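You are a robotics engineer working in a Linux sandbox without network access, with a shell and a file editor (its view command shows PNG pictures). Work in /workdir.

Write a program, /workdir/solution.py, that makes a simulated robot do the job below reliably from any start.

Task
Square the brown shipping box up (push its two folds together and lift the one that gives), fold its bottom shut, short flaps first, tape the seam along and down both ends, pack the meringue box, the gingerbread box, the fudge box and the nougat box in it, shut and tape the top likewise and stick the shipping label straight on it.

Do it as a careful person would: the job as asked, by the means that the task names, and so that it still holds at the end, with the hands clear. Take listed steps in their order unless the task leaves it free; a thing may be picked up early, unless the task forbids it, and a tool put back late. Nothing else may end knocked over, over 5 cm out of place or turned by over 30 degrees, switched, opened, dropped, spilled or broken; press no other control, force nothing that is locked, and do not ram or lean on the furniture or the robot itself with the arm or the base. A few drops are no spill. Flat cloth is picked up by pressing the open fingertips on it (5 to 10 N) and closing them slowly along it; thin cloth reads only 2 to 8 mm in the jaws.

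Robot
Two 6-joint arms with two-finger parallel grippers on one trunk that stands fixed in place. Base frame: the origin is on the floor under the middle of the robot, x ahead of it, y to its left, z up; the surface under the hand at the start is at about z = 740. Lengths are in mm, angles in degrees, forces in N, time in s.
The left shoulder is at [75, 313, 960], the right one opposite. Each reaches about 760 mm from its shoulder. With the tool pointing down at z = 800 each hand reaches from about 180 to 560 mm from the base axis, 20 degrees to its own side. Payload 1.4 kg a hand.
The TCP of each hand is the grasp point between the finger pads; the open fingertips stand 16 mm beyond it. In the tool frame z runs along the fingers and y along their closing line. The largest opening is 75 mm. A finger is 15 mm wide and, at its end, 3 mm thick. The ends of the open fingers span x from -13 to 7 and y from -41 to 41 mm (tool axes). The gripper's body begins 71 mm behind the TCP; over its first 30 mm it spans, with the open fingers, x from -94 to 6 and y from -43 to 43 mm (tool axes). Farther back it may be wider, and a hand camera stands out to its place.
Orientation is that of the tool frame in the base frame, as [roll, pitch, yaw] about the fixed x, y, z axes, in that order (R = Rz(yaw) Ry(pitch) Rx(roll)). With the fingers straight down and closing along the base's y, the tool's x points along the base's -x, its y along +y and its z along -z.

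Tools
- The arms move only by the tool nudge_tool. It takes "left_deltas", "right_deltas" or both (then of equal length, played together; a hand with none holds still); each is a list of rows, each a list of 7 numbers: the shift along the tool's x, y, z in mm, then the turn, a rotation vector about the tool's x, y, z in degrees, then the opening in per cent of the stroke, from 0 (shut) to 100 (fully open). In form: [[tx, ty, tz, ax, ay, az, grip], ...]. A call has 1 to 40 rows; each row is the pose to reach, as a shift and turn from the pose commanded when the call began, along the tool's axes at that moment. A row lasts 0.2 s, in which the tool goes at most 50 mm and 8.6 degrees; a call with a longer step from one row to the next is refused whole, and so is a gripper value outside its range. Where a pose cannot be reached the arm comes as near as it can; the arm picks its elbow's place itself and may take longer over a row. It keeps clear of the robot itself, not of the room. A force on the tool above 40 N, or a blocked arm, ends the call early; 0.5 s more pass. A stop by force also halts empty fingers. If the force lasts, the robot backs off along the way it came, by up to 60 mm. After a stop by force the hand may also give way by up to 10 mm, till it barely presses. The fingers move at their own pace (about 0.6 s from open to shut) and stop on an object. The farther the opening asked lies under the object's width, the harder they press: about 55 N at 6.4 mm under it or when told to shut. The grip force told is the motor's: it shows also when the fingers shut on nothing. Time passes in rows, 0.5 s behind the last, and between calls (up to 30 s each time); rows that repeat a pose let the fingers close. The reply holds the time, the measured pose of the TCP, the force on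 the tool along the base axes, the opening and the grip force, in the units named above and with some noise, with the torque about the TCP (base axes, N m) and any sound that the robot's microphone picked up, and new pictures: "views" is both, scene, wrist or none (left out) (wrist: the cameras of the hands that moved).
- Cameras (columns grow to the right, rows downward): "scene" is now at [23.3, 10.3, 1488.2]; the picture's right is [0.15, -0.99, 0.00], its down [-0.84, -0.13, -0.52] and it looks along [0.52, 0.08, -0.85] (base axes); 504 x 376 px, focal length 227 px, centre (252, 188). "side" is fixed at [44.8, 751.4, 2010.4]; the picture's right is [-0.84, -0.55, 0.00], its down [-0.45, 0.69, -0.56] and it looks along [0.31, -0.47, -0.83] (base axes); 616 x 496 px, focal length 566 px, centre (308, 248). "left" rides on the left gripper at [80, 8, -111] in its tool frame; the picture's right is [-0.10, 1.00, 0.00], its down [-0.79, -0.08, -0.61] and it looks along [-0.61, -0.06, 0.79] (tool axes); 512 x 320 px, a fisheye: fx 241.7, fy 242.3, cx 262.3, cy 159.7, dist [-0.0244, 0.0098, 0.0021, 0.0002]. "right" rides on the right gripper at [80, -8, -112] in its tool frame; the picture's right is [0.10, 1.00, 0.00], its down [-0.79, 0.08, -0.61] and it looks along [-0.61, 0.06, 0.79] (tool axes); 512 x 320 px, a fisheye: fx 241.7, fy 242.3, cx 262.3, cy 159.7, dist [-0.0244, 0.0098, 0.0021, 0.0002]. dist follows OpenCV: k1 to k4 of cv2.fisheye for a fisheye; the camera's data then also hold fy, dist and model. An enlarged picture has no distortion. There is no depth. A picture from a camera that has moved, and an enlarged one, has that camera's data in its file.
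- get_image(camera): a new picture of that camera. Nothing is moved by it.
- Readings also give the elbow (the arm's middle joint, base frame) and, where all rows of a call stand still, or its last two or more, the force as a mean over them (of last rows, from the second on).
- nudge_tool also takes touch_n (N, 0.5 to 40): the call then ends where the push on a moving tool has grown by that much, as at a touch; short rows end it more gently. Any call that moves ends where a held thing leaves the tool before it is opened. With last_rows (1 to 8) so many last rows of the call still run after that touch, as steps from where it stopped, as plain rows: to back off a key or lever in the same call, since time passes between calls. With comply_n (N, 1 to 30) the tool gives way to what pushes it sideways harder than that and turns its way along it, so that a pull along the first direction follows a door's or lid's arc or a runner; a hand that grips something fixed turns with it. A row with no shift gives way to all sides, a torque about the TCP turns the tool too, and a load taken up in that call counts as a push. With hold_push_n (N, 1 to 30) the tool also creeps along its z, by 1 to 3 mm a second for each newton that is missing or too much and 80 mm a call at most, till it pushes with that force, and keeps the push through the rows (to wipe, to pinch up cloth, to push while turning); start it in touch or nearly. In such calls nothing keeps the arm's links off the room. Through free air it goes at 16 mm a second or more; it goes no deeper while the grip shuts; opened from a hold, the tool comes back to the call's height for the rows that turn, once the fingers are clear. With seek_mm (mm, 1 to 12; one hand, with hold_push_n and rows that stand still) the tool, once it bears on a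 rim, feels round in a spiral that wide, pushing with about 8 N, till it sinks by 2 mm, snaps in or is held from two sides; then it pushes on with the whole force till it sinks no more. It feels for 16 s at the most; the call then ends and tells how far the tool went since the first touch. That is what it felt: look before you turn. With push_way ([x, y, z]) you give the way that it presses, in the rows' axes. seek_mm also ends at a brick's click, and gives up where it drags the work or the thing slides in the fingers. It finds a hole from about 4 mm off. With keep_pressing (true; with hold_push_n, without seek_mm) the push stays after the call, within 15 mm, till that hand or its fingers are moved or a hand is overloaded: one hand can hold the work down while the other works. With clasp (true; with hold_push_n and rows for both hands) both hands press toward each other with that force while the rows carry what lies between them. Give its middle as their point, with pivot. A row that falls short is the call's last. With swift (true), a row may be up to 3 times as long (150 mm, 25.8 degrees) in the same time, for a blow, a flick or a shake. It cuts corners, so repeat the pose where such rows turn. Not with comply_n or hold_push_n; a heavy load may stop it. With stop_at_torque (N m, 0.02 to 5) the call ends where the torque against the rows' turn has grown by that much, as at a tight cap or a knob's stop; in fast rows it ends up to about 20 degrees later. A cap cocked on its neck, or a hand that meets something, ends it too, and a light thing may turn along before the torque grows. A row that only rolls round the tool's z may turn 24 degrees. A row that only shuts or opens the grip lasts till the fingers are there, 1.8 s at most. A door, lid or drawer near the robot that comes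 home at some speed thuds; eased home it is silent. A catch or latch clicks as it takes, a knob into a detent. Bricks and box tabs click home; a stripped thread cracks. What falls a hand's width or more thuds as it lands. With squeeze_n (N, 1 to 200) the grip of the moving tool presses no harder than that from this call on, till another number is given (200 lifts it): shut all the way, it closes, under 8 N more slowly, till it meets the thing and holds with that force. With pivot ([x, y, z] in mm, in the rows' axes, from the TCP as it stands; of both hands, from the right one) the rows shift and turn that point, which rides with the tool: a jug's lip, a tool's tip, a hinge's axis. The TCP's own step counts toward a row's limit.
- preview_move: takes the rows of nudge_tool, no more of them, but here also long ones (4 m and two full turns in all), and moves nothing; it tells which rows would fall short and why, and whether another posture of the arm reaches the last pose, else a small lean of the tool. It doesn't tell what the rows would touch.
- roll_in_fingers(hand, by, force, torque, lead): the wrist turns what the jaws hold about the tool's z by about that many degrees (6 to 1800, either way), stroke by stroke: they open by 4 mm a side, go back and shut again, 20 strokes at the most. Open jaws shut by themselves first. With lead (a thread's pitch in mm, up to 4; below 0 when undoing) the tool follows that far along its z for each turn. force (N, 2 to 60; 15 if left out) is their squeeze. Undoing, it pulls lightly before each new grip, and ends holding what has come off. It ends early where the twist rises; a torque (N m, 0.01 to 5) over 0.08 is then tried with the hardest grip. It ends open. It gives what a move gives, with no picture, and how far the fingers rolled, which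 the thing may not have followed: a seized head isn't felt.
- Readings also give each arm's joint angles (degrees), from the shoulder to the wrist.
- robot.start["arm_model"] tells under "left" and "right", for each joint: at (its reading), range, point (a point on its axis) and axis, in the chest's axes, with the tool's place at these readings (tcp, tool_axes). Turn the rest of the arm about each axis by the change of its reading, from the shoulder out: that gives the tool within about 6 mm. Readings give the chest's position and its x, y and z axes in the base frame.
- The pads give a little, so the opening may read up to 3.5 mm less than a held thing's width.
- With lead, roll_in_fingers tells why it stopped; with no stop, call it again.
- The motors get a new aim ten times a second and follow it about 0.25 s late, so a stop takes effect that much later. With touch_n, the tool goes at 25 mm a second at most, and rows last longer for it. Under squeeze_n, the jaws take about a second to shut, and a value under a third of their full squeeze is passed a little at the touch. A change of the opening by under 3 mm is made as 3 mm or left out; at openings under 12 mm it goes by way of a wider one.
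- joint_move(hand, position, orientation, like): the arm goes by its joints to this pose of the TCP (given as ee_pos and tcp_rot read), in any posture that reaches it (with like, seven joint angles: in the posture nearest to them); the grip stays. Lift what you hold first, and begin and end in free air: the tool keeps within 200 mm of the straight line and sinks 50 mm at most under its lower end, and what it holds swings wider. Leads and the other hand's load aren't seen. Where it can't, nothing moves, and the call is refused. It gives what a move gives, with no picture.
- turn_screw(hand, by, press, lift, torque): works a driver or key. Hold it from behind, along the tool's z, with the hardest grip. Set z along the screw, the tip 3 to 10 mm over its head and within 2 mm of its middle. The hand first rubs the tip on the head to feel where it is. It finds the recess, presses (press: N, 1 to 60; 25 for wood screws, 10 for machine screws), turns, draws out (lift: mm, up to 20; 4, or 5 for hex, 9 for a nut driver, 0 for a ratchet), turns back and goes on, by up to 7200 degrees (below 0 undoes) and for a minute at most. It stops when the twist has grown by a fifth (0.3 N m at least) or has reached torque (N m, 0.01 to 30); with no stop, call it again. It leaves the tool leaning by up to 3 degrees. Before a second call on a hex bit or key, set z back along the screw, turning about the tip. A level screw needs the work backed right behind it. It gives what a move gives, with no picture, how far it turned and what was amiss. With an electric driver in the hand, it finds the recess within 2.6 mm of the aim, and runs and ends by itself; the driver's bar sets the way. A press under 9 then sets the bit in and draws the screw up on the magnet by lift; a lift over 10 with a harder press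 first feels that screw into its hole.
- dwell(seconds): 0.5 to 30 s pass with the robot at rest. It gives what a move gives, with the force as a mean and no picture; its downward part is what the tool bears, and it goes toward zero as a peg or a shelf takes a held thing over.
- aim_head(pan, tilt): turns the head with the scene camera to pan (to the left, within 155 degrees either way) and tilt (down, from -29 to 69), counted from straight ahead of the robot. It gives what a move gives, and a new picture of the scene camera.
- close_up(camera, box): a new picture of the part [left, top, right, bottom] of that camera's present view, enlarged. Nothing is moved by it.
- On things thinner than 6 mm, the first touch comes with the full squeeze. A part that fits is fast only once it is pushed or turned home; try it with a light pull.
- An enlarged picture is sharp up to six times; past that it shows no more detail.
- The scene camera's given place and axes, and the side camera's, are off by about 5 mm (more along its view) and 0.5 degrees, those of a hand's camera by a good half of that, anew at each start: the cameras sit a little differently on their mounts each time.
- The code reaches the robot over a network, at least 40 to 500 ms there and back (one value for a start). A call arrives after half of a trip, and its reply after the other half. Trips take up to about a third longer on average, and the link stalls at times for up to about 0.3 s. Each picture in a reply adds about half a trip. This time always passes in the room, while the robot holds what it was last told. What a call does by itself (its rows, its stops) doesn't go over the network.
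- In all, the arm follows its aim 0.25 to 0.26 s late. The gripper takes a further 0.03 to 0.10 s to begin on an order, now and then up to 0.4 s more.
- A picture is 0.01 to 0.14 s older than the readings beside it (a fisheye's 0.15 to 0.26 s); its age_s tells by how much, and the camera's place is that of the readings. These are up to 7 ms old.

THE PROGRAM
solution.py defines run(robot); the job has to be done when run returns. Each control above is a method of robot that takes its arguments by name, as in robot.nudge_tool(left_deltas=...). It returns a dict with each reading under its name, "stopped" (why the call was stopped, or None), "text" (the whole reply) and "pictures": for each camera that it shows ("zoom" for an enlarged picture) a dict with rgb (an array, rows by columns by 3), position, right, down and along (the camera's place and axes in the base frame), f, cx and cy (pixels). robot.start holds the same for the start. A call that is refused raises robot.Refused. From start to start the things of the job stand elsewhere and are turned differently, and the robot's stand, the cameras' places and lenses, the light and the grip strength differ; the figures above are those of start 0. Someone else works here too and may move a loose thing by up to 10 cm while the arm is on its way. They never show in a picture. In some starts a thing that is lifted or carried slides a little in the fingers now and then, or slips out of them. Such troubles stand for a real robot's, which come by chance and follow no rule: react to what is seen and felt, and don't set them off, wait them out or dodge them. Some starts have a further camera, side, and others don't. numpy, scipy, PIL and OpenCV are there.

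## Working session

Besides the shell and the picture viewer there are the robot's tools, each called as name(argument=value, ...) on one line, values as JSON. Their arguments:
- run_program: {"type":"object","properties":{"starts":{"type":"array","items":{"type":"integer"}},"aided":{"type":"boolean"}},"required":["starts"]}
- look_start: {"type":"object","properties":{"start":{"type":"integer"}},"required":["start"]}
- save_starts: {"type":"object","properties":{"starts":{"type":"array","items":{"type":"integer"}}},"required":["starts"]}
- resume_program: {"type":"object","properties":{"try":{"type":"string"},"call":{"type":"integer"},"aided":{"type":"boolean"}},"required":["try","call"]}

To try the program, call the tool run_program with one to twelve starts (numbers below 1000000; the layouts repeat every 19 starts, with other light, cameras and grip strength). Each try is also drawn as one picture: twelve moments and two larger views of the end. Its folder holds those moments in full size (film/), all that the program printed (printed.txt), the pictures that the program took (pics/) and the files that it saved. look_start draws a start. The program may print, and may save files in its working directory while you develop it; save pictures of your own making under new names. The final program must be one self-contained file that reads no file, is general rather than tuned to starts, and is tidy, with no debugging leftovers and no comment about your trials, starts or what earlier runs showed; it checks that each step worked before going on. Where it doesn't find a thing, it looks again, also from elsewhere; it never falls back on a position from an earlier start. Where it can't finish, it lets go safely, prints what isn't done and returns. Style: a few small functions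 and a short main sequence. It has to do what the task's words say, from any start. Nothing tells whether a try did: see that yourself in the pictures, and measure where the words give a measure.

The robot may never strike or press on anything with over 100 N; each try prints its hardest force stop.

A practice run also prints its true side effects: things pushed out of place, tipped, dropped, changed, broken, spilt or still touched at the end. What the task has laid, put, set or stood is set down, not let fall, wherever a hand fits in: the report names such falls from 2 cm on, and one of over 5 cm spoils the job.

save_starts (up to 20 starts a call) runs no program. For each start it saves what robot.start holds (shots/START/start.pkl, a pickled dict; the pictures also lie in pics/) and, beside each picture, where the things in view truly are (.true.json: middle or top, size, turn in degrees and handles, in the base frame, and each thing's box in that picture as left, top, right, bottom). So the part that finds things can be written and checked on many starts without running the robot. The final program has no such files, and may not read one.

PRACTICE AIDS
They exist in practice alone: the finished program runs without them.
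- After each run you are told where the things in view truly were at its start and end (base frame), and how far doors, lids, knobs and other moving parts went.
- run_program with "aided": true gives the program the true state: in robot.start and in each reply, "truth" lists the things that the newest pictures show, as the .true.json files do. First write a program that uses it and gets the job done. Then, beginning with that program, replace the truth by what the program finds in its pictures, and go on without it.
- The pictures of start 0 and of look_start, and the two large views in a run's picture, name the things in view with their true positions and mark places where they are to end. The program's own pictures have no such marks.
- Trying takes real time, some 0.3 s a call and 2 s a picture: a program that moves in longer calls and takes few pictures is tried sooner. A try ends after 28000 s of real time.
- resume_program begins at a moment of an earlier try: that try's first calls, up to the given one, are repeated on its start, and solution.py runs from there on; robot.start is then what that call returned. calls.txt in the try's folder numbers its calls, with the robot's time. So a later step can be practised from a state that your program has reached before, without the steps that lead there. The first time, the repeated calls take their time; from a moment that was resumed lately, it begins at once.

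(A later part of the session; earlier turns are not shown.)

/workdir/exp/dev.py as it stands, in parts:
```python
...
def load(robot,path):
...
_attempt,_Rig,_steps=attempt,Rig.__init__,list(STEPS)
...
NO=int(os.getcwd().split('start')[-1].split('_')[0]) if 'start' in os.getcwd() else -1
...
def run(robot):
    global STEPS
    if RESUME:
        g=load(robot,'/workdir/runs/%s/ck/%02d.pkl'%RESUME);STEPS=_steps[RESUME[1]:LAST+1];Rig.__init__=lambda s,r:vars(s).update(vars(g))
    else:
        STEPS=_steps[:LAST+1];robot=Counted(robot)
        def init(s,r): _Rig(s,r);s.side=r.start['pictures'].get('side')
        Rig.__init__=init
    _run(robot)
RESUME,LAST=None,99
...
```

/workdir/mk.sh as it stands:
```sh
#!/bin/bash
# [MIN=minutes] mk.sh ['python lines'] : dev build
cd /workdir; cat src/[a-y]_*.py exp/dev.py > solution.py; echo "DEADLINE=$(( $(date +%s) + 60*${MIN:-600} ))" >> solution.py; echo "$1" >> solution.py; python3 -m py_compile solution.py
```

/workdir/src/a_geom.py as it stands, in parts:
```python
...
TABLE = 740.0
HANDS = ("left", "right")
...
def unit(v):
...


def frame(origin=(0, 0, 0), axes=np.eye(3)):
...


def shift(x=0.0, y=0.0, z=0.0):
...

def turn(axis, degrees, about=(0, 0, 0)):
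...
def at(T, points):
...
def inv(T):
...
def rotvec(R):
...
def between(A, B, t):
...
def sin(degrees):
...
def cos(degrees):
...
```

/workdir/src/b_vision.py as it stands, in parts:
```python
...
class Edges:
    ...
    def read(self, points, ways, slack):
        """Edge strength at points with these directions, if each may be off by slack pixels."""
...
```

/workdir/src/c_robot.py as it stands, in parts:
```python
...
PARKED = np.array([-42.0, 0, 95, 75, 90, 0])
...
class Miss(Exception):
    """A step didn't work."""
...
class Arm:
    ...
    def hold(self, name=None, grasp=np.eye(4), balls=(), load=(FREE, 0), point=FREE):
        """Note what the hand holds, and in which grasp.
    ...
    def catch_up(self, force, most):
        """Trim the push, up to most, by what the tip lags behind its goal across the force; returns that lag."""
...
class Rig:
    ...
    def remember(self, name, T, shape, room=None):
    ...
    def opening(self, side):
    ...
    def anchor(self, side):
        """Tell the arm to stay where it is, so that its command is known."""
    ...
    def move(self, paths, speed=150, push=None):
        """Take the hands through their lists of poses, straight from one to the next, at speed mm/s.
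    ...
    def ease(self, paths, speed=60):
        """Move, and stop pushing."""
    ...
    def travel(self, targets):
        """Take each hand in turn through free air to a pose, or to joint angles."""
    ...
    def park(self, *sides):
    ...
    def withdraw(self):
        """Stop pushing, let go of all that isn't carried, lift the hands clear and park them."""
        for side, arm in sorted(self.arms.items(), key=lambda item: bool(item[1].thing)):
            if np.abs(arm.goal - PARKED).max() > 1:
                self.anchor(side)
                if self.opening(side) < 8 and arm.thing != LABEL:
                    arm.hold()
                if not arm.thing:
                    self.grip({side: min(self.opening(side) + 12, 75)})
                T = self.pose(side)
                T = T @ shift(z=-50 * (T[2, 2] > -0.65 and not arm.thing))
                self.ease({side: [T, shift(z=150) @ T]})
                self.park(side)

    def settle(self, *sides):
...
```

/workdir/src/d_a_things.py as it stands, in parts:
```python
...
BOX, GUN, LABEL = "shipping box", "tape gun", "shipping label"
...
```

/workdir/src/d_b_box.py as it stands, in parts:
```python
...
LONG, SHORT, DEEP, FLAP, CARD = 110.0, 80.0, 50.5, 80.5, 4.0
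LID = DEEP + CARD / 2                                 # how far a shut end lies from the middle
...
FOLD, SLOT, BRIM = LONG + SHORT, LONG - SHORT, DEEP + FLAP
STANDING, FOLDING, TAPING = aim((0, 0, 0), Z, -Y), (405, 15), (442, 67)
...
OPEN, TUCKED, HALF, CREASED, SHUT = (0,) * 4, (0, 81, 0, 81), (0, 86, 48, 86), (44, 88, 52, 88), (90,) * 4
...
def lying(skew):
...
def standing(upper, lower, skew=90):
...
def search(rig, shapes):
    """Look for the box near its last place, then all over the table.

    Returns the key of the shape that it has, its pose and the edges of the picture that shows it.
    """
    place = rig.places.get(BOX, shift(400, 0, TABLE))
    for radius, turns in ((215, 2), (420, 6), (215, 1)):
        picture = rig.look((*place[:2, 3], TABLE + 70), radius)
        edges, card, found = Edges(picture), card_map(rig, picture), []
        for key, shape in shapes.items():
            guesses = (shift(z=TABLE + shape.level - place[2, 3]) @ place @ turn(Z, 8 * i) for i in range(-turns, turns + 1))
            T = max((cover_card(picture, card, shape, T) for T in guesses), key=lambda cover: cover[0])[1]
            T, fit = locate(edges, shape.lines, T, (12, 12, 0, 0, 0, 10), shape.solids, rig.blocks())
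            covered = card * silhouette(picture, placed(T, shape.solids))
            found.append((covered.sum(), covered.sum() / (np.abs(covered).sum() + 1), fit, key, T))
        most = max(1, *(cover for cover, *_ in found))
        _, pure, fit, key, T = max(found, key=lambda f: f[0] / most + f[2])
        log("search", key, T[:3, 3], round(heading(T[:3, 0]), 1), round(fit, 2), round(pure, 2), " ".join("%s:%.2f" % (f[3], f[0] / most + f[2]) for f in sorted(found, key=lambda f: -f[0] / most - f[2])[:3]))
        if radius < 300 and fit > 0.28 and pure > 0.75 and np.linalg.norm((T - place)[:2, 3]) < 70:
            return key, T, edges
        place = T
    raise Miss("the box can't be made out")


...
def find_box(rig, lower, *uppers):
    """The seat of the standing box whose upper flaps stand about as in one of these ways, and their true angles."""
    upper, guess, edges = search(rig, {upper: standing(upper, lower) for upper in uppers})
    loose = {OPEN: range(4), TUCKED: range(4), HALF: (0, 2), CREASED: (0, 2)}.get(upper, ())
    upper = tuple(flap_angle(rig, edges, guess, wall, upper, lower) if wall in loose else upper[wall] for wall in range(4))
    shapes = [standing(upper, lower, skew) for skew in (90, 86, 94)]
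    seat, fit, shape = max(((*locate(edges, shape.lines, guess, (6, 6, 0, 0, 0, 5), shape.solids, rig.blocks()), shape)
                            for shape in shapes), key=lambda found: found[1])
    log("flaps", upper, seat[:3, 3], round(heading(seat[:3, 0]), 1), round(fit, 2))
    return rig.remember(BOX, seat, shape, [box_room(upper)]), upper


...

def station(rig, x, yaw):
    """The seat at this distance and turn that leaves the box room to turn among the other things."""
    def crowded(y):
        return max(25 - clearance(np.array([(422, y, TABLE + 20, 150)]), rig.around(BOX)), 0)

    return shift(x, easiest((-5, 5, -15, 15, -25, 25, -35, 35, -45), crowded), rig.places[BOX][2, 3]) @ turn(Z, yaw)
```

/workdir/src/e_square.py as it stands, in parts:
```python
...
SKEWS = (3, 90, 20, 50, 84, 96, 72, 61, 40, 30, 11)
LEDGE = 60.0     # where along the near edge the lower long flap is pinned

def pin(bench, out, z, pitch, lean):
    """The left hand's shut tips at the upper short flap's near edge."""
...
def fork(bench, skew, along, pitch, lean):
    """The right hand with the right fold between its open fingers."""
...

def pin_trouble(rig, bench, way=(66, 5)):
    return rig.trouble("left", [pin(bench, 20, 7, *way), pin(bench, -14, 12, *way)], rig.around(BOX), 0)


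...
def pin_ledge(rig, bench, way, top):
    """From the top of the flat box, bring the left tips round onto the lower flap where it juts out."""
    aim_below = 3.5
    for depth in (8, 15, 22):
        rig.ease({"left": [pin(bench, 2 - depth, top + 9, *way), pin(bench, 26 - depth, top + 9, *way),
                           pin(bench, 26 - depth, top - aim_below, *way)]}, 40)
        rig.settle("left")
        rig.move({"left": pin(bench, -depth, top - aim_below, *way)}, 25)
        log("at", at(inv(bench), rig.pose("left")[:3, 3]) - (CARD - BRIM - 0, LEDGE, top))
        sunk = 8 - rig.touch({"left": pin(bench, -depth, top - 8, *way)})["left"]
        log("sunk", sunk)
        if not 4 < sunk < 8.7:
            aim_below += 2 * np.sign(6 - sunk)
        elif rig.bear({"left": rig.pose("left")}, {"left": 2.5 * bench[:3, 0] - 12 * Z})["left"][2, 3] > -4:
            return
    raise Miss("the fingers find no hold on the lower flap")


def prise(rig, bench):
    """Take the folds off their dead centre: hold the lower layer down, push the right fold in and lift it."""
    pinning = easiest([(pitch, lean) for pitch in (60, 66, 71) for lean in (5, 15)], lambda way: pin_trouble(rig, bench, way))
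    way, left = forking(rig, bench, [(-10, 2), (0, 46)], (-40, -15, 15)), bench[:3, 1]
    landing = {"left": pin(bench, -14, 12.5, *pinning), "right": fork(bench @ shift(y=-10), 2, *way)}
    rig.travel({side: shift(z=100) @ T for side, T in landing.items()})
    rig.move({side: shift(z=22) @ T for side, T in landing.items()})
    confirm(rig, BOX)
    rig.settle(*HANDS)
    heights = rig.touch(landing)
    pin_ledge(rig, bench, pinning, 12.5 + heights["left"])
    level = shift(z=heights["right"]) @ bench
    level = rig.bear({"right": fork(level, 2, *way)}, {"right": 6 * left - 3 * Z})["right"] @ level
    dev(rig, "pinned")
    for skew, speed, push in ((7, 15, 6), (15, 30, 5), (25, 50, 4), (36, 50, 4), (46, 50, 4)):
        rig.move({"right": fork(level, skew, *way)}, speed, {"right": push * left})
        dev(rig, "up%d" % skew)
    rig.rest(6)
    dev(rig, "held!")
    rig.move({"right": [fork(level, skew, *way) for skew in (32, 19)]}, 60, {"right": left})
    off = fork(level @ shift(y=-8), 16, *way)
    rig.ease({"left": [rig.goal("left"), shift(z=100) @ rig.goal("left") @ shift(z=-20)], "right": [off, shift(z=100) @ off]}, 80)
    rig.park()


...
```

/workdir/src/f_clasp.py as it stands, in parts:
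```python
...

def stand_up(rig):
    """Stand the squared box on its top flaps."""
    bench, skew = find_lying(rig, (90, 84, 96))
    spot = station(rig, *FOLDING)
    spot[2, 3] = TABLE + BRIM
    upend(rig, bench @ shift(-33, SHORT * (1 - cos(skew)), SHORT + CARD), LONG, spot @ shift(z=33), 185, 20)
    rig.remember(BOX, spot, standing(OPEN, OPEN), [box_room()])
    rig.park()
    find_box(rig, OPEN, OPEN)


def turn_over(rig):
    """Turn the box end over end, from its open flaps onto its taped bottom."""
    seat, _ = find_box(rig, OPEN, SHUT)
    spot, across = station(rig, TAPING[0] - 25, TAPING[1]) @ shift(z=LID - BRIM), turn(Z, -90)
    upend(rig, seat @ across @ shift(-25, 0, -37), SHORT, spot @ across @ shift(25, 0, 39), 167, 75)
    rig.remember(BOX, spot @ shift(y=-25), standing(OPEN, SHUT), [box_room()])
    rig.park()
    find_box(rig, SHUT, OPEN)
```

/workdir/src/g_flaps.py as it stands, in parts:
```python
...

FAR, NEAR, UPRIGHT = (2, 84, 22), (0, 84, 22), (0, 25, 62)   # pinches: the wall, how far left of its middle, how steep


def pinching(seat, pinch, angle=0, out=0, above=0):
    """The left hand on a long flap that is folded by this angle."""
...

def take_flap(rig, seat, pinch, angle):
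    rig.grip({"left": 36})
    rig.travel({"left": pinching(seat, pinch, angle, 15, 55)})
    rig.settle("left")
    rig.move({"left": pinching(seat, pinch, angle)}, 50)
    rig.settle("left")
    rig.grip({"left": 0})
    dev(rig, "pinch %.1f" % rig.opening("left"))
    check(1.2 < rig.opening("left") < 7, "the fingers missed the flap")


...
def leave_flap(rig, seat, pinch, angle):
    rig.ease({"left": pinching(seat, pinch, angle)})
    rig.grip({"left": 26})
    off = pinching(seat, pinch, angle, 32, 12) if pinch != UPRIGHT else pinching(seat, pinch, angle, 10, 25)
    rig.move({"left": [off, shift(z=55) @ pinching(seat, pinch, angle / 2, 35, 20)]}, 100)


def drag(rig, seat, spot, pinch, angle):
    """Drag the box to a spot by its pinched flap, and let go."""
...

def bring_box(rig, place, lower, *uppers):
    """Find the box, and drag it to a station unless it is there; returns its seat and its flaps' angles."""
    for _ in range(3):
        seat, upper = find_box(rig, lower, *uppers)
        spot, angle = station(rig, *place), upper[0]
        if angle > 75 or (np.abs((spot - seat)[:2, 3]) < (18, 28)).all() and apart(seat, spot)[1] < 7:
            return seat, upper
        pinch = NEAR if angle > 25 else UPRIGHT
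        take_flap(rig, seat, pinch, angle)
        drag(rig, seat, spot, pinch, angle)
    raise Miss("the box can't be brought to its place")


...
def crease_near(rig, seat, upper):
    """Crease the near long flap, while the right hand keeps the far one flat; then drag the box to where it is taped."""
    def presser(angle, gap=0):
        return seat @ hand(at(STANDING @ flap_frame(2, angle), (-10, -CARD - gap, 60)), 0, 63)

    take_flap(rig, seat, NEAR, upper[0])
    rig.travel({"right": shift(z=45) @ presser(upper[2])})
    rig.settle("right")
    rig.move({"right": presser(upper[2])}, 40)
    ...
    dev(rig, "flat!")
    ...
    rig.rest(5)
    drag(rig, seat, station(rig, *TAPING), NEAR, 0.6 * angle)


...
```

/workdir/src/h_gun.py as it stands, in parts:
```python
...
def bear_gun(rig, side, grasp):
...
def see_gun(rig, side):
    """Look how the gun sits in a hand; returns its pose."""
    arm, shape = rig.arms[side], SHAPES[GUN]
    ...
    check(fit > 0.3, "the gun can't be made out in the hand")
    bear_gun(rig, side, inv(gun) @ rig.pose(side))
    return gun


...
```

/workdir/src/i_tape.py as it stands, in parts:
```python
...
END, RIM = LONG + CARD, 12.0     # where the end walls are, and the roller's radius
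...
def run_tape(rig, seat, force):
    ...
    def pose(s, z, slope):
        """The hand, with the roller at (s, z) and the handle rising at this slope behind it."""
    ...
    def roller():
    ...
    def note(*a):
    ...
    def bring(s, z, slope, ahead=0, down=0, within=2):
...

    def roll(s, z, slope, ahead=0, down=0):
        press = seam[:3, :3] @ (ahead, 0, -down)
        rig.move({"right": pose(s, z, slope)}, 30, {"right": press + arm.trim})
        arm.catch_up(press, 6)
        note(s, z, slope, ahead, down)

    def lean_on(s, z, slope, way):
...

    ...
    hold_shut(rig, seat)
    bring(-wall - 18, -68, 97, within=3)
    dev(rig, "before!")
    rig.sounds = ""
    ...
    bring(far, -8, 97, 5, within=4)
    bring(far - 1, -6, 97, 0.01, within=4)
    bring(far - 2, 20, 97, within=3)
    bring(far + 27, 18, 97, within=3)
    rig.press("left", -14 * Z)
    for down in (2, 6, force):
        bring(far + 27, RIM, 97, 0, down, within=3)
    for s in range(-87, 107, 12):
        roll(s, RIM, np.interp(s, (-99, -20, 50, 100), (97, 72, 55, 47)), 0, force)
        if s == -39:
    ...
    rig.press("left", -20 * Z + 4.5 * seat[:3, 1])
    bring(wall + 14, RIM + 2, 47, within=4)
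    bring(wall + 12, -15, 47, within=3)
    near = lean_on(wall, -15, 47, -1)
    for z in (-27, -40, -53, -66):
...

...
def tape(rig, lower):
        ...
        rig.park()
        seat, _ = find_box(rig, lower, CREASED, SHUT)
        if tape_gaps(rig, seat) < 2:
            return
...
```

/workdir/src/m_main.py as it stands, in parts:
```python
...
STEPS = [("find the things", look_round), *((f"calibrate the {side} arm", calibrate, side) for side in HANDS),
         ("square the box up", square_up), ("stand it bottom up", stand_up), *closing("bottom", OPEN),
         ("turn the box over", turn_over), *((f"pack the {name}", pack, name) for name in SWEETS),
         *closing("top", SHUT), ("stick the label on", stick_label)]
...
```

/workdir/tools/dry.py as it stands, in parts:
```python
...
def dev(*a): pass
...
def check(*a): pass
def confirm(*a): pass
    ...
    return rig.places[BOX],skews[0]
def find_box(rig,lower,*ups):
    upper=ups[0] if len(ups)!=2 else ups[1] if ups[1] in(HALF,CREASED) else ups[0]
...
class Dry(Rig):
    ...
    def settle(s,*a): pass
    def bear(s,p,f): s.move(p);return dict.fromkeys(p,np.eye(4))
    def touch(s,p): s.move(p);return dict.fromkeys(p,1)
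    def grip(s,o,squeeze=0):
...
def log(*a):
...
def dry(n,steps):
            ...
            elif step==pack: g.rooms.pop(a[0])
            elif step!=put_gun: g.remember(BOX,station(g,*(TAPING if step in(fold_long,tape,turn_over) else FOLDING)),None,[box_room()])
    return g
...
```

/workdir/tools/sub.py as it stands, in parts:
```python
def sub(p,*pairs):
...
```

```bash
cd /workdir; cat tools/sub.py; cat > /tmp/p1.py <<'EOF'
exec(open('tools/sub.py').read())
sub('src/e_square.py','LEDGE = 60.0 ','LEDGE = 46.0 ',
'def pin_trouble(rig, bench, way=(66, 5)):','def pin_trouble(rig, bench, way=(60, 5)):',
'''    aim_below = 3.5
    for depth in (8, 15, 22):
        rig.ease({"left": [pin(bench, 2 - depth, top + 9, *way), pin(bench, 26 - depth, top + 9, *way),
                           pin(bench, 26 - depth, top - aim_below, *way)]}, 40)
        rig.settle("left")
        rig.move({"left": pin(bench, -depth, top - aim_below, *way)}, 25)
        log("at", at(inv(bench), rig.pose("left")[:3, 3]) - (CARD - BRIM - 0, LEDGE, top))
        sunk = 8 - rig.touch({"left": pin(bench, -depth, top - 8, *way)})["left"]
        log("sunk", sunk)
        if not 4 < sunk < 8.7:
            aim_below += 2 * np.sign(6 - sunk)
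        elif rig.bear({"left": rig.pose("left")}, {"left": 2.5 * bench[:3, 0] - 12 * Z})["left"][2, 3] > -4:
            return
''','''    below, out = 3, 0
    for _ in range(3):
        rig.ease({"left": [pin(bench, out - 6, top + 9, *way), pin(bench, out + 18, top + 9, *way),
                           pin(bench, out + 18, top - below, *way)]}, 40)
        rig.settle("left")
        rig.move({"left": pin(bench, out - 8, top - below, *way)}, 25)
        log("at", at(inv(bench), rig.pose("left")[:3, 3]) - (CARD - BRIM - 0, LEDGE, top))
        rig.move({"left": pin(bench, out - 22, top - 11, *way)}, 15)
        sunk = 8 - rig.touch({"left": pin(bench, out - 22, top - 8, *way)})["left"]
        log("sunk", sunk, at(inv(bench), rig.pose("left")[:3, 3]) - (CARD - BRIM - 0, LEDGE, top))
        dev(rig, "landed")
        if not 4 < sunk < 9:
            below, out = below + 2 * np.sign(6 - sunk), out - (5 if sunk < 6 else 16)
        elif rig.bear({"left": rig.pose("left")}, {"left": 3 * bench[:3, 0] - 16 * Z})["left"][2, 3] > -4.5:
            return
        else:
            out -= 16
''',
'for pitch in (60, 66, 71) for lean in (5, 15)]','for pitch in (52, 57, 62, 68) for lean in (5, 15)]',
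'(-40, -15, 15)), bench[:3, 1]','(-25, 0, 25)), bench[:3, 1]',
'''    level = rig.bear({"right": fork(level, 2, *way)}, {"right": 6 * left - 3 * Z})["right"] @ level
    dev(rig, "pinned")
    for skew, speed, push in ((7, 15, 6), (15, 30, 5), (25, 50, 4), (36, 50, 4), (46, 50, 4)):
        rig.move({"right": fork(level, skew, *way)}, speed, {"right": push * left})
''','''    level = rig.bear({"right": fork(level, 2, *way)}, {"right": 4 * left - 3 * Z})["right"] @ level
    dev(rig, "pinned")
    for skew, speed in ((7, 15), (15, 30), (25, 50), (36, 50), (46, 50)):
        rig.move({"right": fork(level, skew, *way)}, speed, {"right": 4 * left})
''')
sub('src/d_b_box.py','pure > 0.75','pure > 0.6','for skew in (90, 86, 94)]','for skew in (90, 86, 94, 98)]')
s=open('src/f_clasp.py').read()
a=s.index('def stand_up');b=s.index('def turn_over')
open('src/f_clasp.py','w').write(s[:a]+s[b:])
sub('src/g_flaps.py',
'''FAR, NEAR, UPRIGHT = (2, 84, 22), (0, 84, 22), (0, 25, 62)   # pinches: the wall, how far left of its middle, how steep
''','''# Pinches of a long flap: its wall, how far left of its middle, and how steep.
FAR, NEAR, UPRIGHT, HOIST = (2, 84, 22), (0, 84, 22), (0, 25, 62), (2, 25, 62)
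''',
'''    rig.settle("left")
    rig.grip({"left": 0})
    dev(rig, "pinch %.1f" % rig.opening("left"))
    check(1.2 < rig.opening("left") < 7, "the fingers missed the flap")
''','''    rig.settle("left")
    shut_on_flap(rig)
''',
'''def take_flap(''','''def shut_on_flap(rig):
    rig.grip({"left": 0})
    dev(rig, "pinch %.1f" % rig.opening("left"))
    check(1.2 < rig.opening("left") < 7, "the fingers missed the flap")


def take_flap(''',
'if pinch != UPRIGHT else','if pinch in (FAR, NEAR) else',
'''def bring_box(''','''def stand_up(rig):
    """Tip the squared box up by its upper long flap, and stand it on its other end."""
    def tipped(angle):
        upper_wall = shift(0, SHORT - 2 * SHORT * cos(skew), 2 * SHORT * sin(skew) + CARD)
        return bench @ turn(Y, angle, BRIM * X) @ upper_wall @ shift(z=-SHORT) @ turn(Y, -90)

    def forked(angle, above=0):
        return frame(pinching(tipped(angle), HOIST, 0, 0, above)[:3, 3], pinching(tipped(30), HOIST)[:3, :3])

    def hanging(t):
        seat, angle = between(tipped(30), spot, t), 30 + 60 * t
        seat[2, 3] = TABLE + (SHORT + CARD) * cos(angle) + BRIM * sin(angle) + 18
        return seat

    skew, bench, _ = search(rig, {0: standing(OPEN, OPEN), **{skew: lying(skew) for skew in (90, 84, 96)}})
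    if skew:
        rig.remember(BOX, bench, lying(skew))
        spot = station(rig, *FOLDING, BRIM)
        rig.grip({"left": 50})
        rig.travel({"left": shift(z=50) @ forked(0, 65)})
        confirm(rig, BOX)
        rig.move({"left": forked(0, 55)}, 100)
        rig.settle("left")
        rig.move({"left": [forked(angle) for angle in (0, 10, 20, 30)]}, 60)
        rig.settle("left")
        dev(rig, "tipped")
        shut_on_flap(rig)
        rig.move({"left": [pinching(hanging(t), HOIST) for t in np.linspace(0, 1, 7)]}, 70, {"left": 1.5 * Z})
        dev(rig, "hangs!")
        drag(rig, spot, spot, HOIST, 0)
    find_box(rig, OPEN, OPEN)


def bring_box(''',
'spot, angle = station(rig, *place), upper[0]','spot, angle = station(rig, *place, seat[2, 3] - TABLE), upper[0]',
'drag(rig, seat, station(rig, *TAPING), NEAR','drag(rig, seat, station(rig, *TAPING, seat[2, 3] - TABLE), NEAR')
sub('src/d_b_box.py','def station(rig, x, yaw):','def station(rig, x, yaw, height):','rig.places[BOX][2, 3]) @ turn(Z, yaw)','TABLE + height) @ turn(Z, yaw)',
'"""The seat at this distance and turn that','"""The seat at this distance, turn and height that')
sub('src/f_clasp.py','station(rig, TAPING[0] - 25, TAPING[1]) @ shift(z=LID - BRIM), turn','station(rig, TAPING[0] - 25, TAPING[1], LID), turn')
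sub('src/h_gun.py','''    bear_gun(rig, side, inv(gun) @ rig.pose(side))
''','''    slip = inv(guess) @ gun
    bear_gun(rig, side, inv(frame(slip[:3, 3] * (1, 0, 1)) @ turn(Y, rotvec(slip)[1])) @ arm.grasp)
''','''"""Look how the gun sits in a hand; returns its pose."""''','''"""Look how far the gun has slipped along the pads, between which it also rocks; returns its pose."""''')
sub('src/i_tape.py','''    def roll(s, z, slope, ahead=0, down=0):
        press = seam[:3, :3] @ (ahead, 0, -down)
        rig.move({"right": pose(s, z, slope)}, 30, {"right": press + arm.trim})
        arm.catch_up(press, 6)
        note(s, z, slope, ahead, down)
''','''    def hover(s, z, slope):
        rig.ease({"right": pose(s, z, slope)}, 40)
        rig.settle("right")
        note(s, z, slope)

    def roll(s, z, slope, ahead=0, down=0):
        press = seam[:3, :3] @ (ahead, 0, -down)
        rig.move({"right": pose(s, z, slope)}, 30, {"right": press + arm.trim})
        note(s, z, slope, ahead, down)
        check(arm.catch_up(press, 6) < 35 and unit(press) @ seam[:3, :3] @ (roller() - (s, 0, z)) < 25,
              "the roller has left its track")

    def land(s):
        """Set the roller on the top, as near to its edge as it stays."""
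        for s in (s, s + 10):
            hover(s, RIM + 9, 97)
            bring(s, RIM, 97, 0, 2, within=3)
            bring(s, RIM, 97, 0, 6, within=3)
            if roller()[2] > 0:
                return bring(s, RIM, 97, 0, force, within=3)
            hover(far - 8, 24, 97)
        raise Miss("the roller finds no footing on the top")
''',
'''    bring(-wall - 18, -68, 97, within=3)
''','''    hover(-wall - 22, -68, 97)
''',
'''    bring(far - 1, -6, 97, 0.01, within=4)
    bring(far - 2, 20, 97, within=3)
    bring(far + 27, 18, 97, within=3)
    rig.press("left", -14 * Z)
    for down in (2, 6, force):
        bring(far + 27, RIM, 97, 0, down, within=3)
    for s in range(-87, 107, 12):
''','''    bring(far - 1, -6, 97, 0.01, within=4)
    rig.press("left", -14 * Z)
    hover(far - 2, RIM + 9, 97)
    land(far + 31)
    for s in range(-87, 107, 12):
''',
'''    bring(wall + 14, RIM + 2, 47, within=4)
    bring(wall + 12, -15, 47, within=3)
''','''    hover(wall + 14, RIM + 4, 47)
    hover(wall + 12, -15, 47)
''',
'''        seat, _ = find_box(rig, lower, CREASED, SHUT)
        if tape_gaps''','''        seat, _ = find_box(rig, lower, SHUT)
        if tape_gaps''')
EOF
python3 /tmp/p1.py; sed -i 's/station(g,\*(TAPING if step in(fold_long,tape,turn_over) else FOLDING))/station(g,*(TAPING if step in(fold_long,tape,turn_over) else FOLDING),BRIM if i<9 else LID)/' tools/dry.py
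sed -i 's/^def find_box(rig,lower,\*ups):/def search(rig,shapes): return 96,rig.places[BOX],None\ndef find_box(rig,lower,*ups):/' tools/dry.py
E=8 python3 tools/dry.py 'range(19)' '[3,4]' 2>&1 | cut -c1-330
```

```text
def sub(p,*pairs):
    p='/workdir/'+p;s=open(p).read()
    for a,b in zip(pairs[::2],pairs[1::2]):
        assert a in s,(p,a)
        s=s.replace(a,b)
    open(p,'w').write(s)
0 4stand_ l-reach -7 leave_flap:41; 4stand_ l-limit 0 leave_flap:41 ['(array([430.,   5.]), np.float64(-8.0), 0, 0)', '(array([430.,   5.]), np.float64(-8.0), 0, 0)']
1 4stand_ l-reach -2 leave_flap:41; 4stand_ l-limit 0 leave_flap:41 ['(array([430.,  60.]), np.float64(0.0), 8, 0)', '(array([430.,  60.]), np.float64(0.0), 0, 0)']
2 4stand_ l-reach -7 leave_flap:41; 4stand_ l-limit 0 leave_flap:41 ['(array([430.,  45.]), np.float64(-8.0), 48, 0)', '(array([430.,  45.]), np.float64(-8.0), 0, 0)']
3 4stand_ l-reach -7 leave_flap:41; 4stand_ l-limit 0 leave_flap:41 ['(array([430.,  -5.]), np.float64(0.0), 12, 0)', '(array([430.,  -5.]), np.float64(0.0), 0, 0)']
4 4stand_ l-reach -7 leave_flap:41; 4stand_ l-limit 0 leave_flap:41 ['(array([430., -30.]), np.float64(8.0), 37, 0)', '(array([430., -30.]), np.float64(8.0), 0, 0)']
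5 4stand_ l-reach -7 leave_flap:41; 4stand_ l-limit 0 leave_flap:41 ['(array([430., -41.]), np.float64(-8.0), 51, 0)', '(array([430., -41.]), np.float64(-8.0), 0, 0)']
6 4stand_ l-reach -15 leave_flap:41; 4stand_ l-limit 0 leave_flap:41 ['3square  9', '(array([405., -84.]), np.float64(-8.0), 44, 7)', '(array([405., -84.]), np.float64(-8.0), 7, 7)']
7 3square l-shi 1 erect:153; 3square l-reach -8 erect:167; 3square l-limit 0 erect:167; 4stand_ l-reach -2 leave_flap:41; 4stand_ l-limit 0 leave_flap:41 ['3square  29', '(array([480.,  64.]), np.float64(-8.0), 12, 26)', '(array([480.,  64.]), np.float64(-8.0), 12, 26)', '3square [-15, 85] 10']
8 4stand_ l-reach -15 leave_flap:41; 4stand_ l-limit 0 leave_flap:41 ['(array([430., -97.]), np.float64(0.0), 9, 0)', '(array([430., -97.]), np.float64(0.0), 0, 0)']
9 4stand_ l-reach -7 leave_flap:41; 4stand_ l-limit 0 leave_flap:41 ['(array([430.,  53.]), np.float64(0.0), 0, 0)', '(array([430.,  53.]), np.float64(0.0), 0, 0)']
10 4stand_ l-reach -7 leave_flap:41; 4stand_ l-limit 0 leave_flap:41 ['(array([430.,  36.]), np.float64(0.0), 101, 0)', '(array([430.,  36.]), np.float64(0.0), 0, 0)']
11 4stand_ l-reach -7 leave_flap:41; 4stand_ l-limit 0 leave_flap:41 ['(array([430.,  50.]), np.float64(0.0), 0, 0)', '(array([430.,  50.]), np.float64(0.0), 0, 0)']
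12 4stand_ l-reach -7 leave_flap:41; 4stand_ l-limit 0 leave_flap:41 ['(array([430., -40.]), np.float64(0.0), 16, 0)', '(array([430., -40.]), np.float64(0.0), 0, 0)']
13 4stand_ l-reach -7 leave_flap:41; 4stand_ l-limit 0 leave_flap:41 ['3square  18', '(array([405.,  42.]), np.float64(0.0), 63, 17)', '(array([405.,  42.]), np.float64(0.0), 10, 10)']
14 4stand_ l-reach -7 leave_flap:41; 4stand_ l-limit 0 leave_flap:41 ['(array([430.,  -9.]), np.float64(0.0), 32, 0)', '(array([430.,  -9.]), np.float64(0.0), 0, 0)']
15 4stand_ l-reach -7 leave_flap:41; 4stand_ l-limit 0 leave_flap:41 ['(array([430.,  20.]), np.float64(-8.0), 4, 0)', '(array([430.,  20.]), np.float64(-8.0), 4, 0)']
16 4stand_ l-reach -7 leave_flap:41; 4stand_ l-limit 0 leave_flap:41 ['(array([430., -31.]), np.float64(8.0), 19, 0)', '(array([430., -31.]), np.float64(8.0), 0, 0)']
17 4stand_ l-reach -10 leave_flap:41; 4stand_ l-limit 0 leave_flap:41 ['3square  10', '(array([480., -28.]), np.float64(0.0), 14, 9)', '(array([480., -28.]), np.float64(0.0), 3, 3)']
18 4stand_ l-reach -7 leave_flap:41; 4stand_ l-limit 0 leave_flap:41 ['(array([455.,  40.]), np.float64(8.0), 37, 0)', '(array([455.,  40.]), np.float64(8.0), 0, 0)']
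```

```bash
cd /workdir; cat > /tmp/p2.py <<'EOF'
exec(open('tools/sub.py').read())
sub('src/g_flaps.py','shift(z=55) @ pinching(seat, pinch, angle / 2, 35, 20)','shift(z=40) @ pinching(seat, pinch, angle / 2, 35, 20)')
sub('src/c_robot.py','''        for side, arm in sorted(self.arms.items(), key=lambda item: bool(item[1].thing)):
            if np.abs(arm.goal - PARKED).max() > 1:
                self.anchor(side)
                if self.opening(side) < 8 and arm.thing != LABEL:
                    arm.hold()
                if not arm.thing:
                    self.grip({side: min(self.opening(side) + 12, 75)})
                T = self.pose(side)
                T = T @ shift(z=-50 * (T[2, 2] > -0.65 and not arm.thing))
                self.ease({side: [T, shift(z=150) @ T]})
                self.park(side)
''','''        busy = [side for side in HANDS if np.abs(self.arms[side].goal - PARKED).max() > 1]
        for side in reversed(busy):
            self.anchor(side)
        for side in busy:
            arm, T = self.arms[side], self.pose(side)
            if self.opening(side) < 8 and arm.thing != LABEL:
                arm.hold()
            if not arm.thing:
                self.grip({side: min(self.opening(side) + 12, 75)})
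            T = T @ shift(z=-50 * (T[2, 2] > -0.65 and not arm.thing))
            self.ease({side: [T, shift(z=np.clip(TABLE + 330 - T[2, 3], 40, 150) if not arm.thing else 150) @ T]})
            self.park(side)
''')
sub('exp/dev.py','''    if RESUME:
        g=load(robot,'/workdir/runs/%s/ck/%02d.pkl'%RESUME);STEPS=_steps[RESUME[1]:LAST+1];''','''    if RESUME and robot.start['time']>1:
        R=RESUME[NO] if isinstance(RESUME,dict) else RESUME
        g=load(robot,'/workdir/runs/%s/ck/%02d.pkl'%R);STEPS=_steps[R[1]:LAST+1];''')
EOF
python3 /tmp/p2.py; nproc; free -g | head -2; MIN=24 ./mk.sh 'RESUME=("093_start10",7);ALL={"square_up","stand_up"};TRIES=3'
```

```text
2
               total        used        free      shared  buff/cache   available
Mem:               3           0           3           0           0           3
```

run_program(starts=[14,15,17,7], aided=true)

```text
start 14: the program ran to its end; ended at 1617 s after 866 calls; force stops 0; side effects: none; picture: runs/094_start14/film.png
truly, at the start (base frame, mm): brown shipping box middle [443.0, 66.0, 742.0], turned -73.0 degrees; meringue box middle [365.0, 276.0, 761.0], turned 91.0 degrees; brown shipping box inside top [400.0, 54.0, 823.0], turned -73.0 degrees; gingerbread box middle [338.0, 400.0, 757.0], turned 29.0 degrees; fudge box middle [324.0, -403.0, 755.0], turned 34.0 degrees; nougat box middle [556.0, -466.0, 754.0], turned -89.0 degrees; shipping label middle [528.0, 296.0, 815.0], turned -108.0 degrees; brown shipping box front bottom flap middle [356.0, 40.0, 742.0], turned to 0.0 degrees (shut 90.0, open 0.0); brown shipping box back bottom flap middle [401.0, -113.0, 751.0], turned to 0.0 degrees (shut 90.0, open 0.0); brown shipping box left bottom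 flap middle [351.0, 70.0, 748.0], turned to 0.0 degrees (shut 90.0, open 0.0); brown shipping box left wall middle [435.0, 95.0, 748.0], turned to 2.0 degrees (shut 90.0, open 0.0); brown shipping box left top flap middle [518.0, 120.0, 748.0], turned to 0.0 degrees (shut 90.0, open 0.0); brown shipping box back wall middle [489.0, -87.0, 751.0], turned to 178.0 degrees (shut 90.0, open 0.0); label feeder middle [553.0, 288.0, 777.0], turned -108.0 degrees; brown shipping box front top flap middle [531.0, 92.0, 742.0], turned to 0.0 degrees (shut 90.0, open 0.0); red tape gun middle [475.0, -263.0, 769.0], turned 3.0 degrees
truly, at the end (base frame, mm): brown shipping box middle [413.0, -91.0, 792.0], turned 156.0 degrees; meringue box middle [506.0, 0.0, 768.0], turned 156.0 degrees; brown shipping box inside top [447.0, -16.0, 748.0], turned 156.0 degrees; gingerbread box middle [475.0, -59.0, 764.0], turned -27.0 degrees; fudge box middle [380.0, -9.0, 762.0], turned 154.0 degrees; nougat box middle [405.0, 40.0, 761.0], turned 155.0 degrees; shipping label middle [528.0, 296.0, 815.0], turned -108.0 degrees; short toadstool stem middle [398.0, -670.0, 777.0], turned -90.0 degrees; chocolate fir middle [498.0, -670.0, 795.0], turned -90.0 degrees; tall toadstool stem middle [448.0, -720.0, 788.0], turned -90.0 degrees; short toadstool stem middle [398.0, -770.0, 777.0], turned -90.0 degrees; chocolate fir middle [498.0, -720.0, 795.0], turned -90.0 degrees; cake pillar middle [548.0, -670.0, 801.0], turned -90.0 degrees; red tape gun middle [478.0, -257.0, 769.0], turned 3.0 degrees; drying block middle [473.0, -745.0, 754.0], turned -90.0 degrees; label feeder middle [553.0, 288.0, 777.0], turned -108.0 degrees
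truly, parts that move: brown shipping box front bottom flap turns from 90 (shut) to 0 (open) degrees: 0 at the start, -2.5 to 90.3 on the way, 89.9 at the end; brown shipping box back bottom flap turns from 90 (shut) to 0 (open) degrees: 0 at the start, -2 to 90.3 on the way, 89.9 at the end; brown shipping box left bottom flap turns from 90 (shut) to 0 (open) degrees: 0 at the start, 0 to 137 on the way, 89.7 at the end; brown shipping box left wall turns from 90 (shut) to 0 (open) degrees: 2 at the start, 2 to 135 on the way, 87.6 at the end; brown shipping box left top flap turns from 90 (shut) to 0 (open) degrees: 0 at the start, -0.8 to 127.3 on the way, 88.6 at the end; brown shipping box back wall turns from 90 (shut) to 0 (open) degrees: 178 at the start, 45 to 178 on the way, 92.4 at the end; brown shipping box front top flap turns from 90 (shut) to 0 (open) degrees: 0 at the start, -1.1 to 73.5 on the way, 42.4 at the end; brown shipping box back top flap turns from 90 (shut) to 0 (open) degrees: 0 at the start, -1.4 to 90.3 on the way, 53.1 at the end

start 15: the program ran to its end; ended at 1102 s after 583 calls; force stops 0; side effects: none; picture: runs/094_start15/film.png
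truly, at the start (base frame, mm): brown shipping box middle [428.0, 130.0, 742.0], turned -90.0 degrees; meringue box middle [403.0, 489.0, 761.0], turned 167.0 degrees; brown shipping box inside top [383.0, 130.0, 823.0], turned -90.0 degrees; gingerbread box middle [440.0, 320.0, 757.0], turned 117.0 degrees; fudge box middle [385.0, -425.0, 755.0], turned 8.0 degrees; nougat box middle [541.0, -395.0, 754.0], turned 132.0 degrees; shipping label middle [533.0, 350.0, 815.0], turned -90.0 degrees; brown shipping box left bottom flap middle [341.0, 160.0, 748.0], turned to 0.0 degrees (shut 90.0, open 0.0); brown shipping box front bottom flap middle [337.0, 130.0, 742.0], turned to 0.0 degrees (shut 90.0, open 0.0); brown shipping box left wall middle [428.0, 160.0, 748.0], turned to 2.0 degrees (shut 90.0, open 0.0); brown shipping box left top flap middle [516.0, 160.0, 748.0], turned to 0.0 degrees (shut 90.0, open 0.0); short toadstool stem middle [398.0, -620.0, 777.0], turned -90.0 degrees; red tape gun middle [436.0, -254.0, 769.0], turned -2.0 degrees; brown shipping box front top flap middle [519.0, 130.0, 742.0], turned to 0.0 degrees (shut 90.0, open 0.0); label feeder middle [559.0, 350.0, 777.0], turned -90.0 degrees; brown shipping box back bottom flap middle [337.0, -30.0, 751.0], turned to 0.0 degrees (shut 90.0, open 0.0)
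truly, at the end (base frame, mm): brown shipping box middle [411.0, -80.0, 871.0], turned -23.0 degrees; meringue box middle [403.0, 489.0, 761.0], turned 167.0 degrees; brown shipping box inside top [443.0, -5.0, 916.0], turned -23.0 degrees; gingerbread box middle [440.0, 320.0, 757.0], turned 117.0 degrees; fudge box middle [385.0, -425.0, 755.0], turned 8.0 degrees; nougat box middle [541.0, -395.0, 754.0], turned 132.0 degrees; shipping label middle [533.0, 350.0, 815.0], turned -90.0 degrees; short toadstool stem middle [398.0, -620.0, 777.0], turned -90.0 degrees; tall toadstool stem middle [448.0, -670.0, 788.0], turned -90.0 degrees; chocolate fir middle [498.0, -620.0, 795.0], turned -90.0 degrees; chocolate fir middle [498.0, -670.0, 795.0], turned -90.0 degrees; cake pillar middle [548.0, -620.0, 801.0], turned -90.0 degrees; drying block middle [473.0, -695.0, 754.0], turned -90.0 degrees; red tape gun middle [432.0, -246.0, 769.0], turned -2.0 degrees; chocolate fir middle [498.0, -720.0, 795.0], turned -90.0 degrees; cake pillar middle [548.0, -670.0, 801.0], turned -90.0 degrees
truly, parts that move: brown shipping box left bottom flap turns from 90 (shut) to 0 (open) degrees: 0 at the start, 0 to 136.3 on the way, 90 at the end; brown shipping box front bottom flap turns from 90 (shut) to 0 (open) degrees: 0 at the start, -2 to 90.3 on the way, 90.1 at the end; brown shipping box left wall turns from 90 (shut) to 0 (open) degrees: 2 at the start, 2 to 135 on the way, 87.7 at the end; brown shipping box left top flap turns from 90 (shut) to 0 (open) degrees: 0 at the start, 0 to 0 on the way, 0 at the end; brown shipping box front top flap turns from 90 (shut) to 0 (open) degrees: 0 at the start, -0.5 to 1.4 on the way, 0.4 at the end; brown shipping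 box back bottom flap turns from 90 (shut) to 0 (open) degrees: 0 at the start, -2 to 90.3 on the way, 90.3 at the end; brown shipping box right bottom flap turns from 90 (shut) to 0 (open) degrees: -0 at the start, -0 to 133 on the way, 90 at the end; brown shipping box back wall turns from 90 (shut) to 0 (open) degrees: 178 at the start, 45 to 178 on the way, 92.3 at the end
Stopped, because the gun isn't in the fingers. Not done: put the tape gun back; turn the box over; pack the meringue box; pack the gingerbread box; pack the fudge box; pack the nougat box; fold the top's short flaps; fold the top's long flaps; tape the top; put the tape gun back; stick the label on

start 17: the program ran to its end; ended at 446 s after 233 calls; force stops 0; side effects: none; picture: runs/094_start17/film.png
truly, at the start (base frame, mm): brown shipping box middle [447.0, 18.0, 742.0], turned -74.0 degrees; meringue box middle [383.0, 218.0, 761.0], turned 115.0 degrees; brown shipping box inside top [404.0, 6.0, 823.0], turned -74.0 degrees; gingerbread box middle [445.0, 365.0, 757.0], turned -175.0 degrees; fudge box middle [447.0, -463.0, 755.0], turned -12.0 degrees; nougat box middle [394.0, -558.0, 754.0], turned -71.0 degrees; shipping label middle [609.0, 227.0, 815.0], turned -103.0 degrees; brown shipping box back bottom flap middle [403.0, -160.0, 751.0], turned to 0.0 degrees (shut 90.0, open 0.0); brown shipping box right bottom flap middle [415.0, -188.0, 745.0], turned to -0.0 degrees (shut 90.0, open 0.0); brown shipping box front bottom flap middle [359.0, -7.0, 742.0], turned to 0.0 degrees (shut 90.0, open 0.0); brown shipping box left bottom flap middle [355.0, 23.0, 748.0], turned to 0.0 degrees (shut 90.0, open 0.0); brown shipping box back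 wall middle [491.0, -135.0, 751.0], turned to 178.0 degrees (shut 90.0, open 0.0); brown shipping box right wall middle [500.0, -164.0, 745.0], turned to 2.0 degrees (shut 90.0, open 0.0); brown shipping box left wall middle [439.0, 47.0, 748.0], turned to 2.0 degrees (shut 90.0, open 0.0); brown shipping box back top flap middle [579.0, -110.0, 751.0], turned to 0.0 degrees (shut 90.0, open 0.0); brown shipping box right top flap middle [584.0, -140.0, 745.0], turned to -0.0 degrees (shut 90.0, open 0.0)
truly, at the end (base frame, mm): brown shipping box middle [563.0, 24.0, 742.0], turned -95.0 degrees; meringue box middle [383.0, 218.0, 761.0], turned 115.0 degrees; brown shipping box inside top [518.0, 28.0, 824.0], turned -95.0 degrees; gingerbread box middle [445.0, 365.0, 757.0], turned -175.0 degrees; fudge box middle [447.0, -463.0, 755.0], turned -12.0 degrees; nougat box middle [394.0, -558.0, 754.0], turned -71.0 degrees; shipping label middle [609.0, 227.0, 815.0], turned -103.0 degrees; short toadstool stem middle [448.0, -720.0, 777.0], turned -90.0 degrees; chocolate fir middle [548.0, -720.0, 795.0], turned -90.0 degrees; tall toadstool stem middle [498.0, -770.0, 788.0], turned -90.0 degrees
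truly, parts that move: brown shipping box back bottom flap turns from 90 (shut) to 0 (open) degrees: 0 at the start, 0 to 0.7 on the way, 0.4 at the end; brown shipping box right bottom flap turns from 90 (shut) to 0 (open) degrees: -0 at the start, -0.3 to -0 on the way, -0 at the end; brown shipping box front bottom flap turns from 90 (shut) to 0 (open) degrees: 0 at the start, -0.1 to 0.1 on the way, -0 at the end; brown shipping box left bottom flap turns from 90 (shut) to 0 (open) degrees: 0 at the start, -0.5 to 0.4 on the way, 0.4 at the end; brown shipping box back wall turns from 90 (shut) to 0 (open) degrees: 178 at the start, 177.8 to 178 on the way, 178 at the end; brown shipping box right wall turns from 90 (shut) to 0 (open) degrees: 2 at the start, 2 to 2.2 on the way, 2 at the end; brown shipping box left wall turns from 90 (shut) to 0 (open) degrees: 2 at the start, 2 to 2.2 on the way, 2 at the end; brown shipping box back top flap turns from 90 (shut) to 0 (open) degrees: 0 at the start, 0 to 0.3 on the way, 0.2 at the end
Stopped, because the fingers find no hold on the lower flap. Not done: square the box up; stand it bottom up; fold the bottom's short flaps; fold the bottom's long flaps; tape the bottom; put the tape gun back; turn the box over; pack the meringue box; pack the gingerbread box; pack the fudge box; pack the nougat box; fold the top's short flaps; fold the top's long flaps; tape the top; put the tape gun back; stick the label on

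start 7: the program ran to its end; ended at 213 s after 107 calls; force stops 0; side effects: none; picture: runs/094_start7/film.png
truly, at the start (base frame, mm): brown shipping box middle [532.0, 182.0, 742.0], turned -103.0 degrees; meringue box middle [358.0, 310.0, 761.0], turned -98.0 degrees; brown shipping box inside top [488.0, 192.0, 823.0], turned -103.0 degrees; gingerbread box middle [444.0, 474.0, 757.0], turned 68.0 degrees; fudge box middle [325.0, -419.0, 755.0], turned 121.0 degrees; nougat box middle [454.0, -434.0, 754.0], turned 166.0 degrees; shipping label middle [564.0, 388.0, 815.0], turned -98.0 degrees; brown shipping box left bottom flap middle [453.0, 231.0, 748.0], turned to 0.0 degrees (shut 90.0, open 0.0); brown shipping box front bottom flap middle [442.0, 202.0, 742.0], turned to 0.0 degrees (shut 90.0, open 0.0); short toadstool stem middle [398.0, -620.0, 777.0], turned -90.0 degrees; brown shipping box back bottom flap middle [408.0, 46.0, 751.0], turned to 0.0 degrees (shut 90.0, open 0.0); brown shipping box left wall middle [538.0, 212.0, 748.0], turned to 2.0 degrees (shut 90.0, open 0.0); brown shipping box right bottom flap middle [405.0, 16.0, 745.0], turned to -0.0 degrees (shut 90.0, open 0.0); chocolate fir middle [498.0, -620.0, 795.0], turned -90.0 degrees; tall toadstool stem middle [448.0, -670.0, 788.0], turned -90.0 degrees; brown shipping box back wall middle [497.0, 26.0, 751.0], turned to 178.0 degrees (shut 90.0, open 0.0)
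truly, at the end (base frame, mm): brown shipping box middle [589.0, 180.0, 742.0], turned -97.0 degrees; meringue box middle [358.0, 310.0, 761.0], turned -98.0 degrees; brown shipping box inside top [545.0, 185.0, 824.0], turned -97.0 degrees; gingerbread box middle [444.0, 474.0, 757.0], turned 68.0 degrees; fudge box middle [325.0, -419.0, 755.0], turned 121.0 degrees; nougat box middle [454.0, -434.0, 754.0], turned 166.0 degrees; shipping label middle [564.0, 388.0, 815.0], turned -98.0 degrees; short toadstool stem middle [398.0, -620.0, 777.0], turned -90.0 degrees; tall toadstool stem middle [448.0, -670.0, 788.0], turned -90.0 degrees; chocolate fir middle [498.0, -620.0, 795.0], turned -90.0 degrees; short toadstool stem middle [398.0, -720.0, 777.0], turned -90.0 degrees; chocolate fir middle [498.0, -670.0, 795.0], turned -90.0 degrees; cake pillar middle [548.0, -620.0, 801.0], turned -90.0 degrees; drying block middle [473.0, -695.0, 754.0], turned -90.0 degrees; chocolate fir middle [498.0, -720.0, 795.0], turned -90.0 degrees; cake pillar middle [548.0, -670.0, 801.0], turned -90.0 degrees
truly, parts that move: brown shipping box left bottom flap turns from 90 (shut) to 0 (open) degrees: 0 at the start, -1.1 to 0.5 on the way, -1.1 at the end; brown shipping box front bottom flap turns from 90 (shut) to 0 (open) degrees: 0 at the start, -0.4 to 0 on the way, -0.1 at the end; brown shipping box back bottom flap turns from 90 (shut) to 0 (open) degrees: 0 at the start, 0 to 0 on the way, 0 at the end; brown shipping box left wall turns from 90 (shut) to 0 (open) degrees: 2 at the start, 2 to 2.1 on the way, 2 at the end; brown shipping box right bottom flap turns from 90 (shut) to 0 (open) degrees: -0 at the start, -0 to -0 on the way, -0 at the end; brown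 shipping box back wall turns from 90 (shut) to 0 (open) degrees: 178 at the start, 177.9 to 178 on the way, 178 at the end; brown shipping box right wall turns from 90 (shut) to 0 (open) degrees: 2 at the start, 2 to 2.1 on the way, 2 at the end; brown shipping box left top flap turns from 90 (shut) to 0 (open) degrees: 0 at the start, 0 to 0 on the way, 0 at the end
Stopped, because stopped in row 22 (right hand): the arm was blocked; the commanded pose is now the measured one. Not done: square the box up; stand it bottom up; fold the bottom's short flaps; fold the bottom's long flaps; tape the bottom; put the tape gun back; turn the box over; pack the meringue box; pack the gingerbread box; pack the fudge box; pack the nougat box; fold the top's short flaps; fold the top's long flaps; tape the top; put the tape gun back; stick the label on
```

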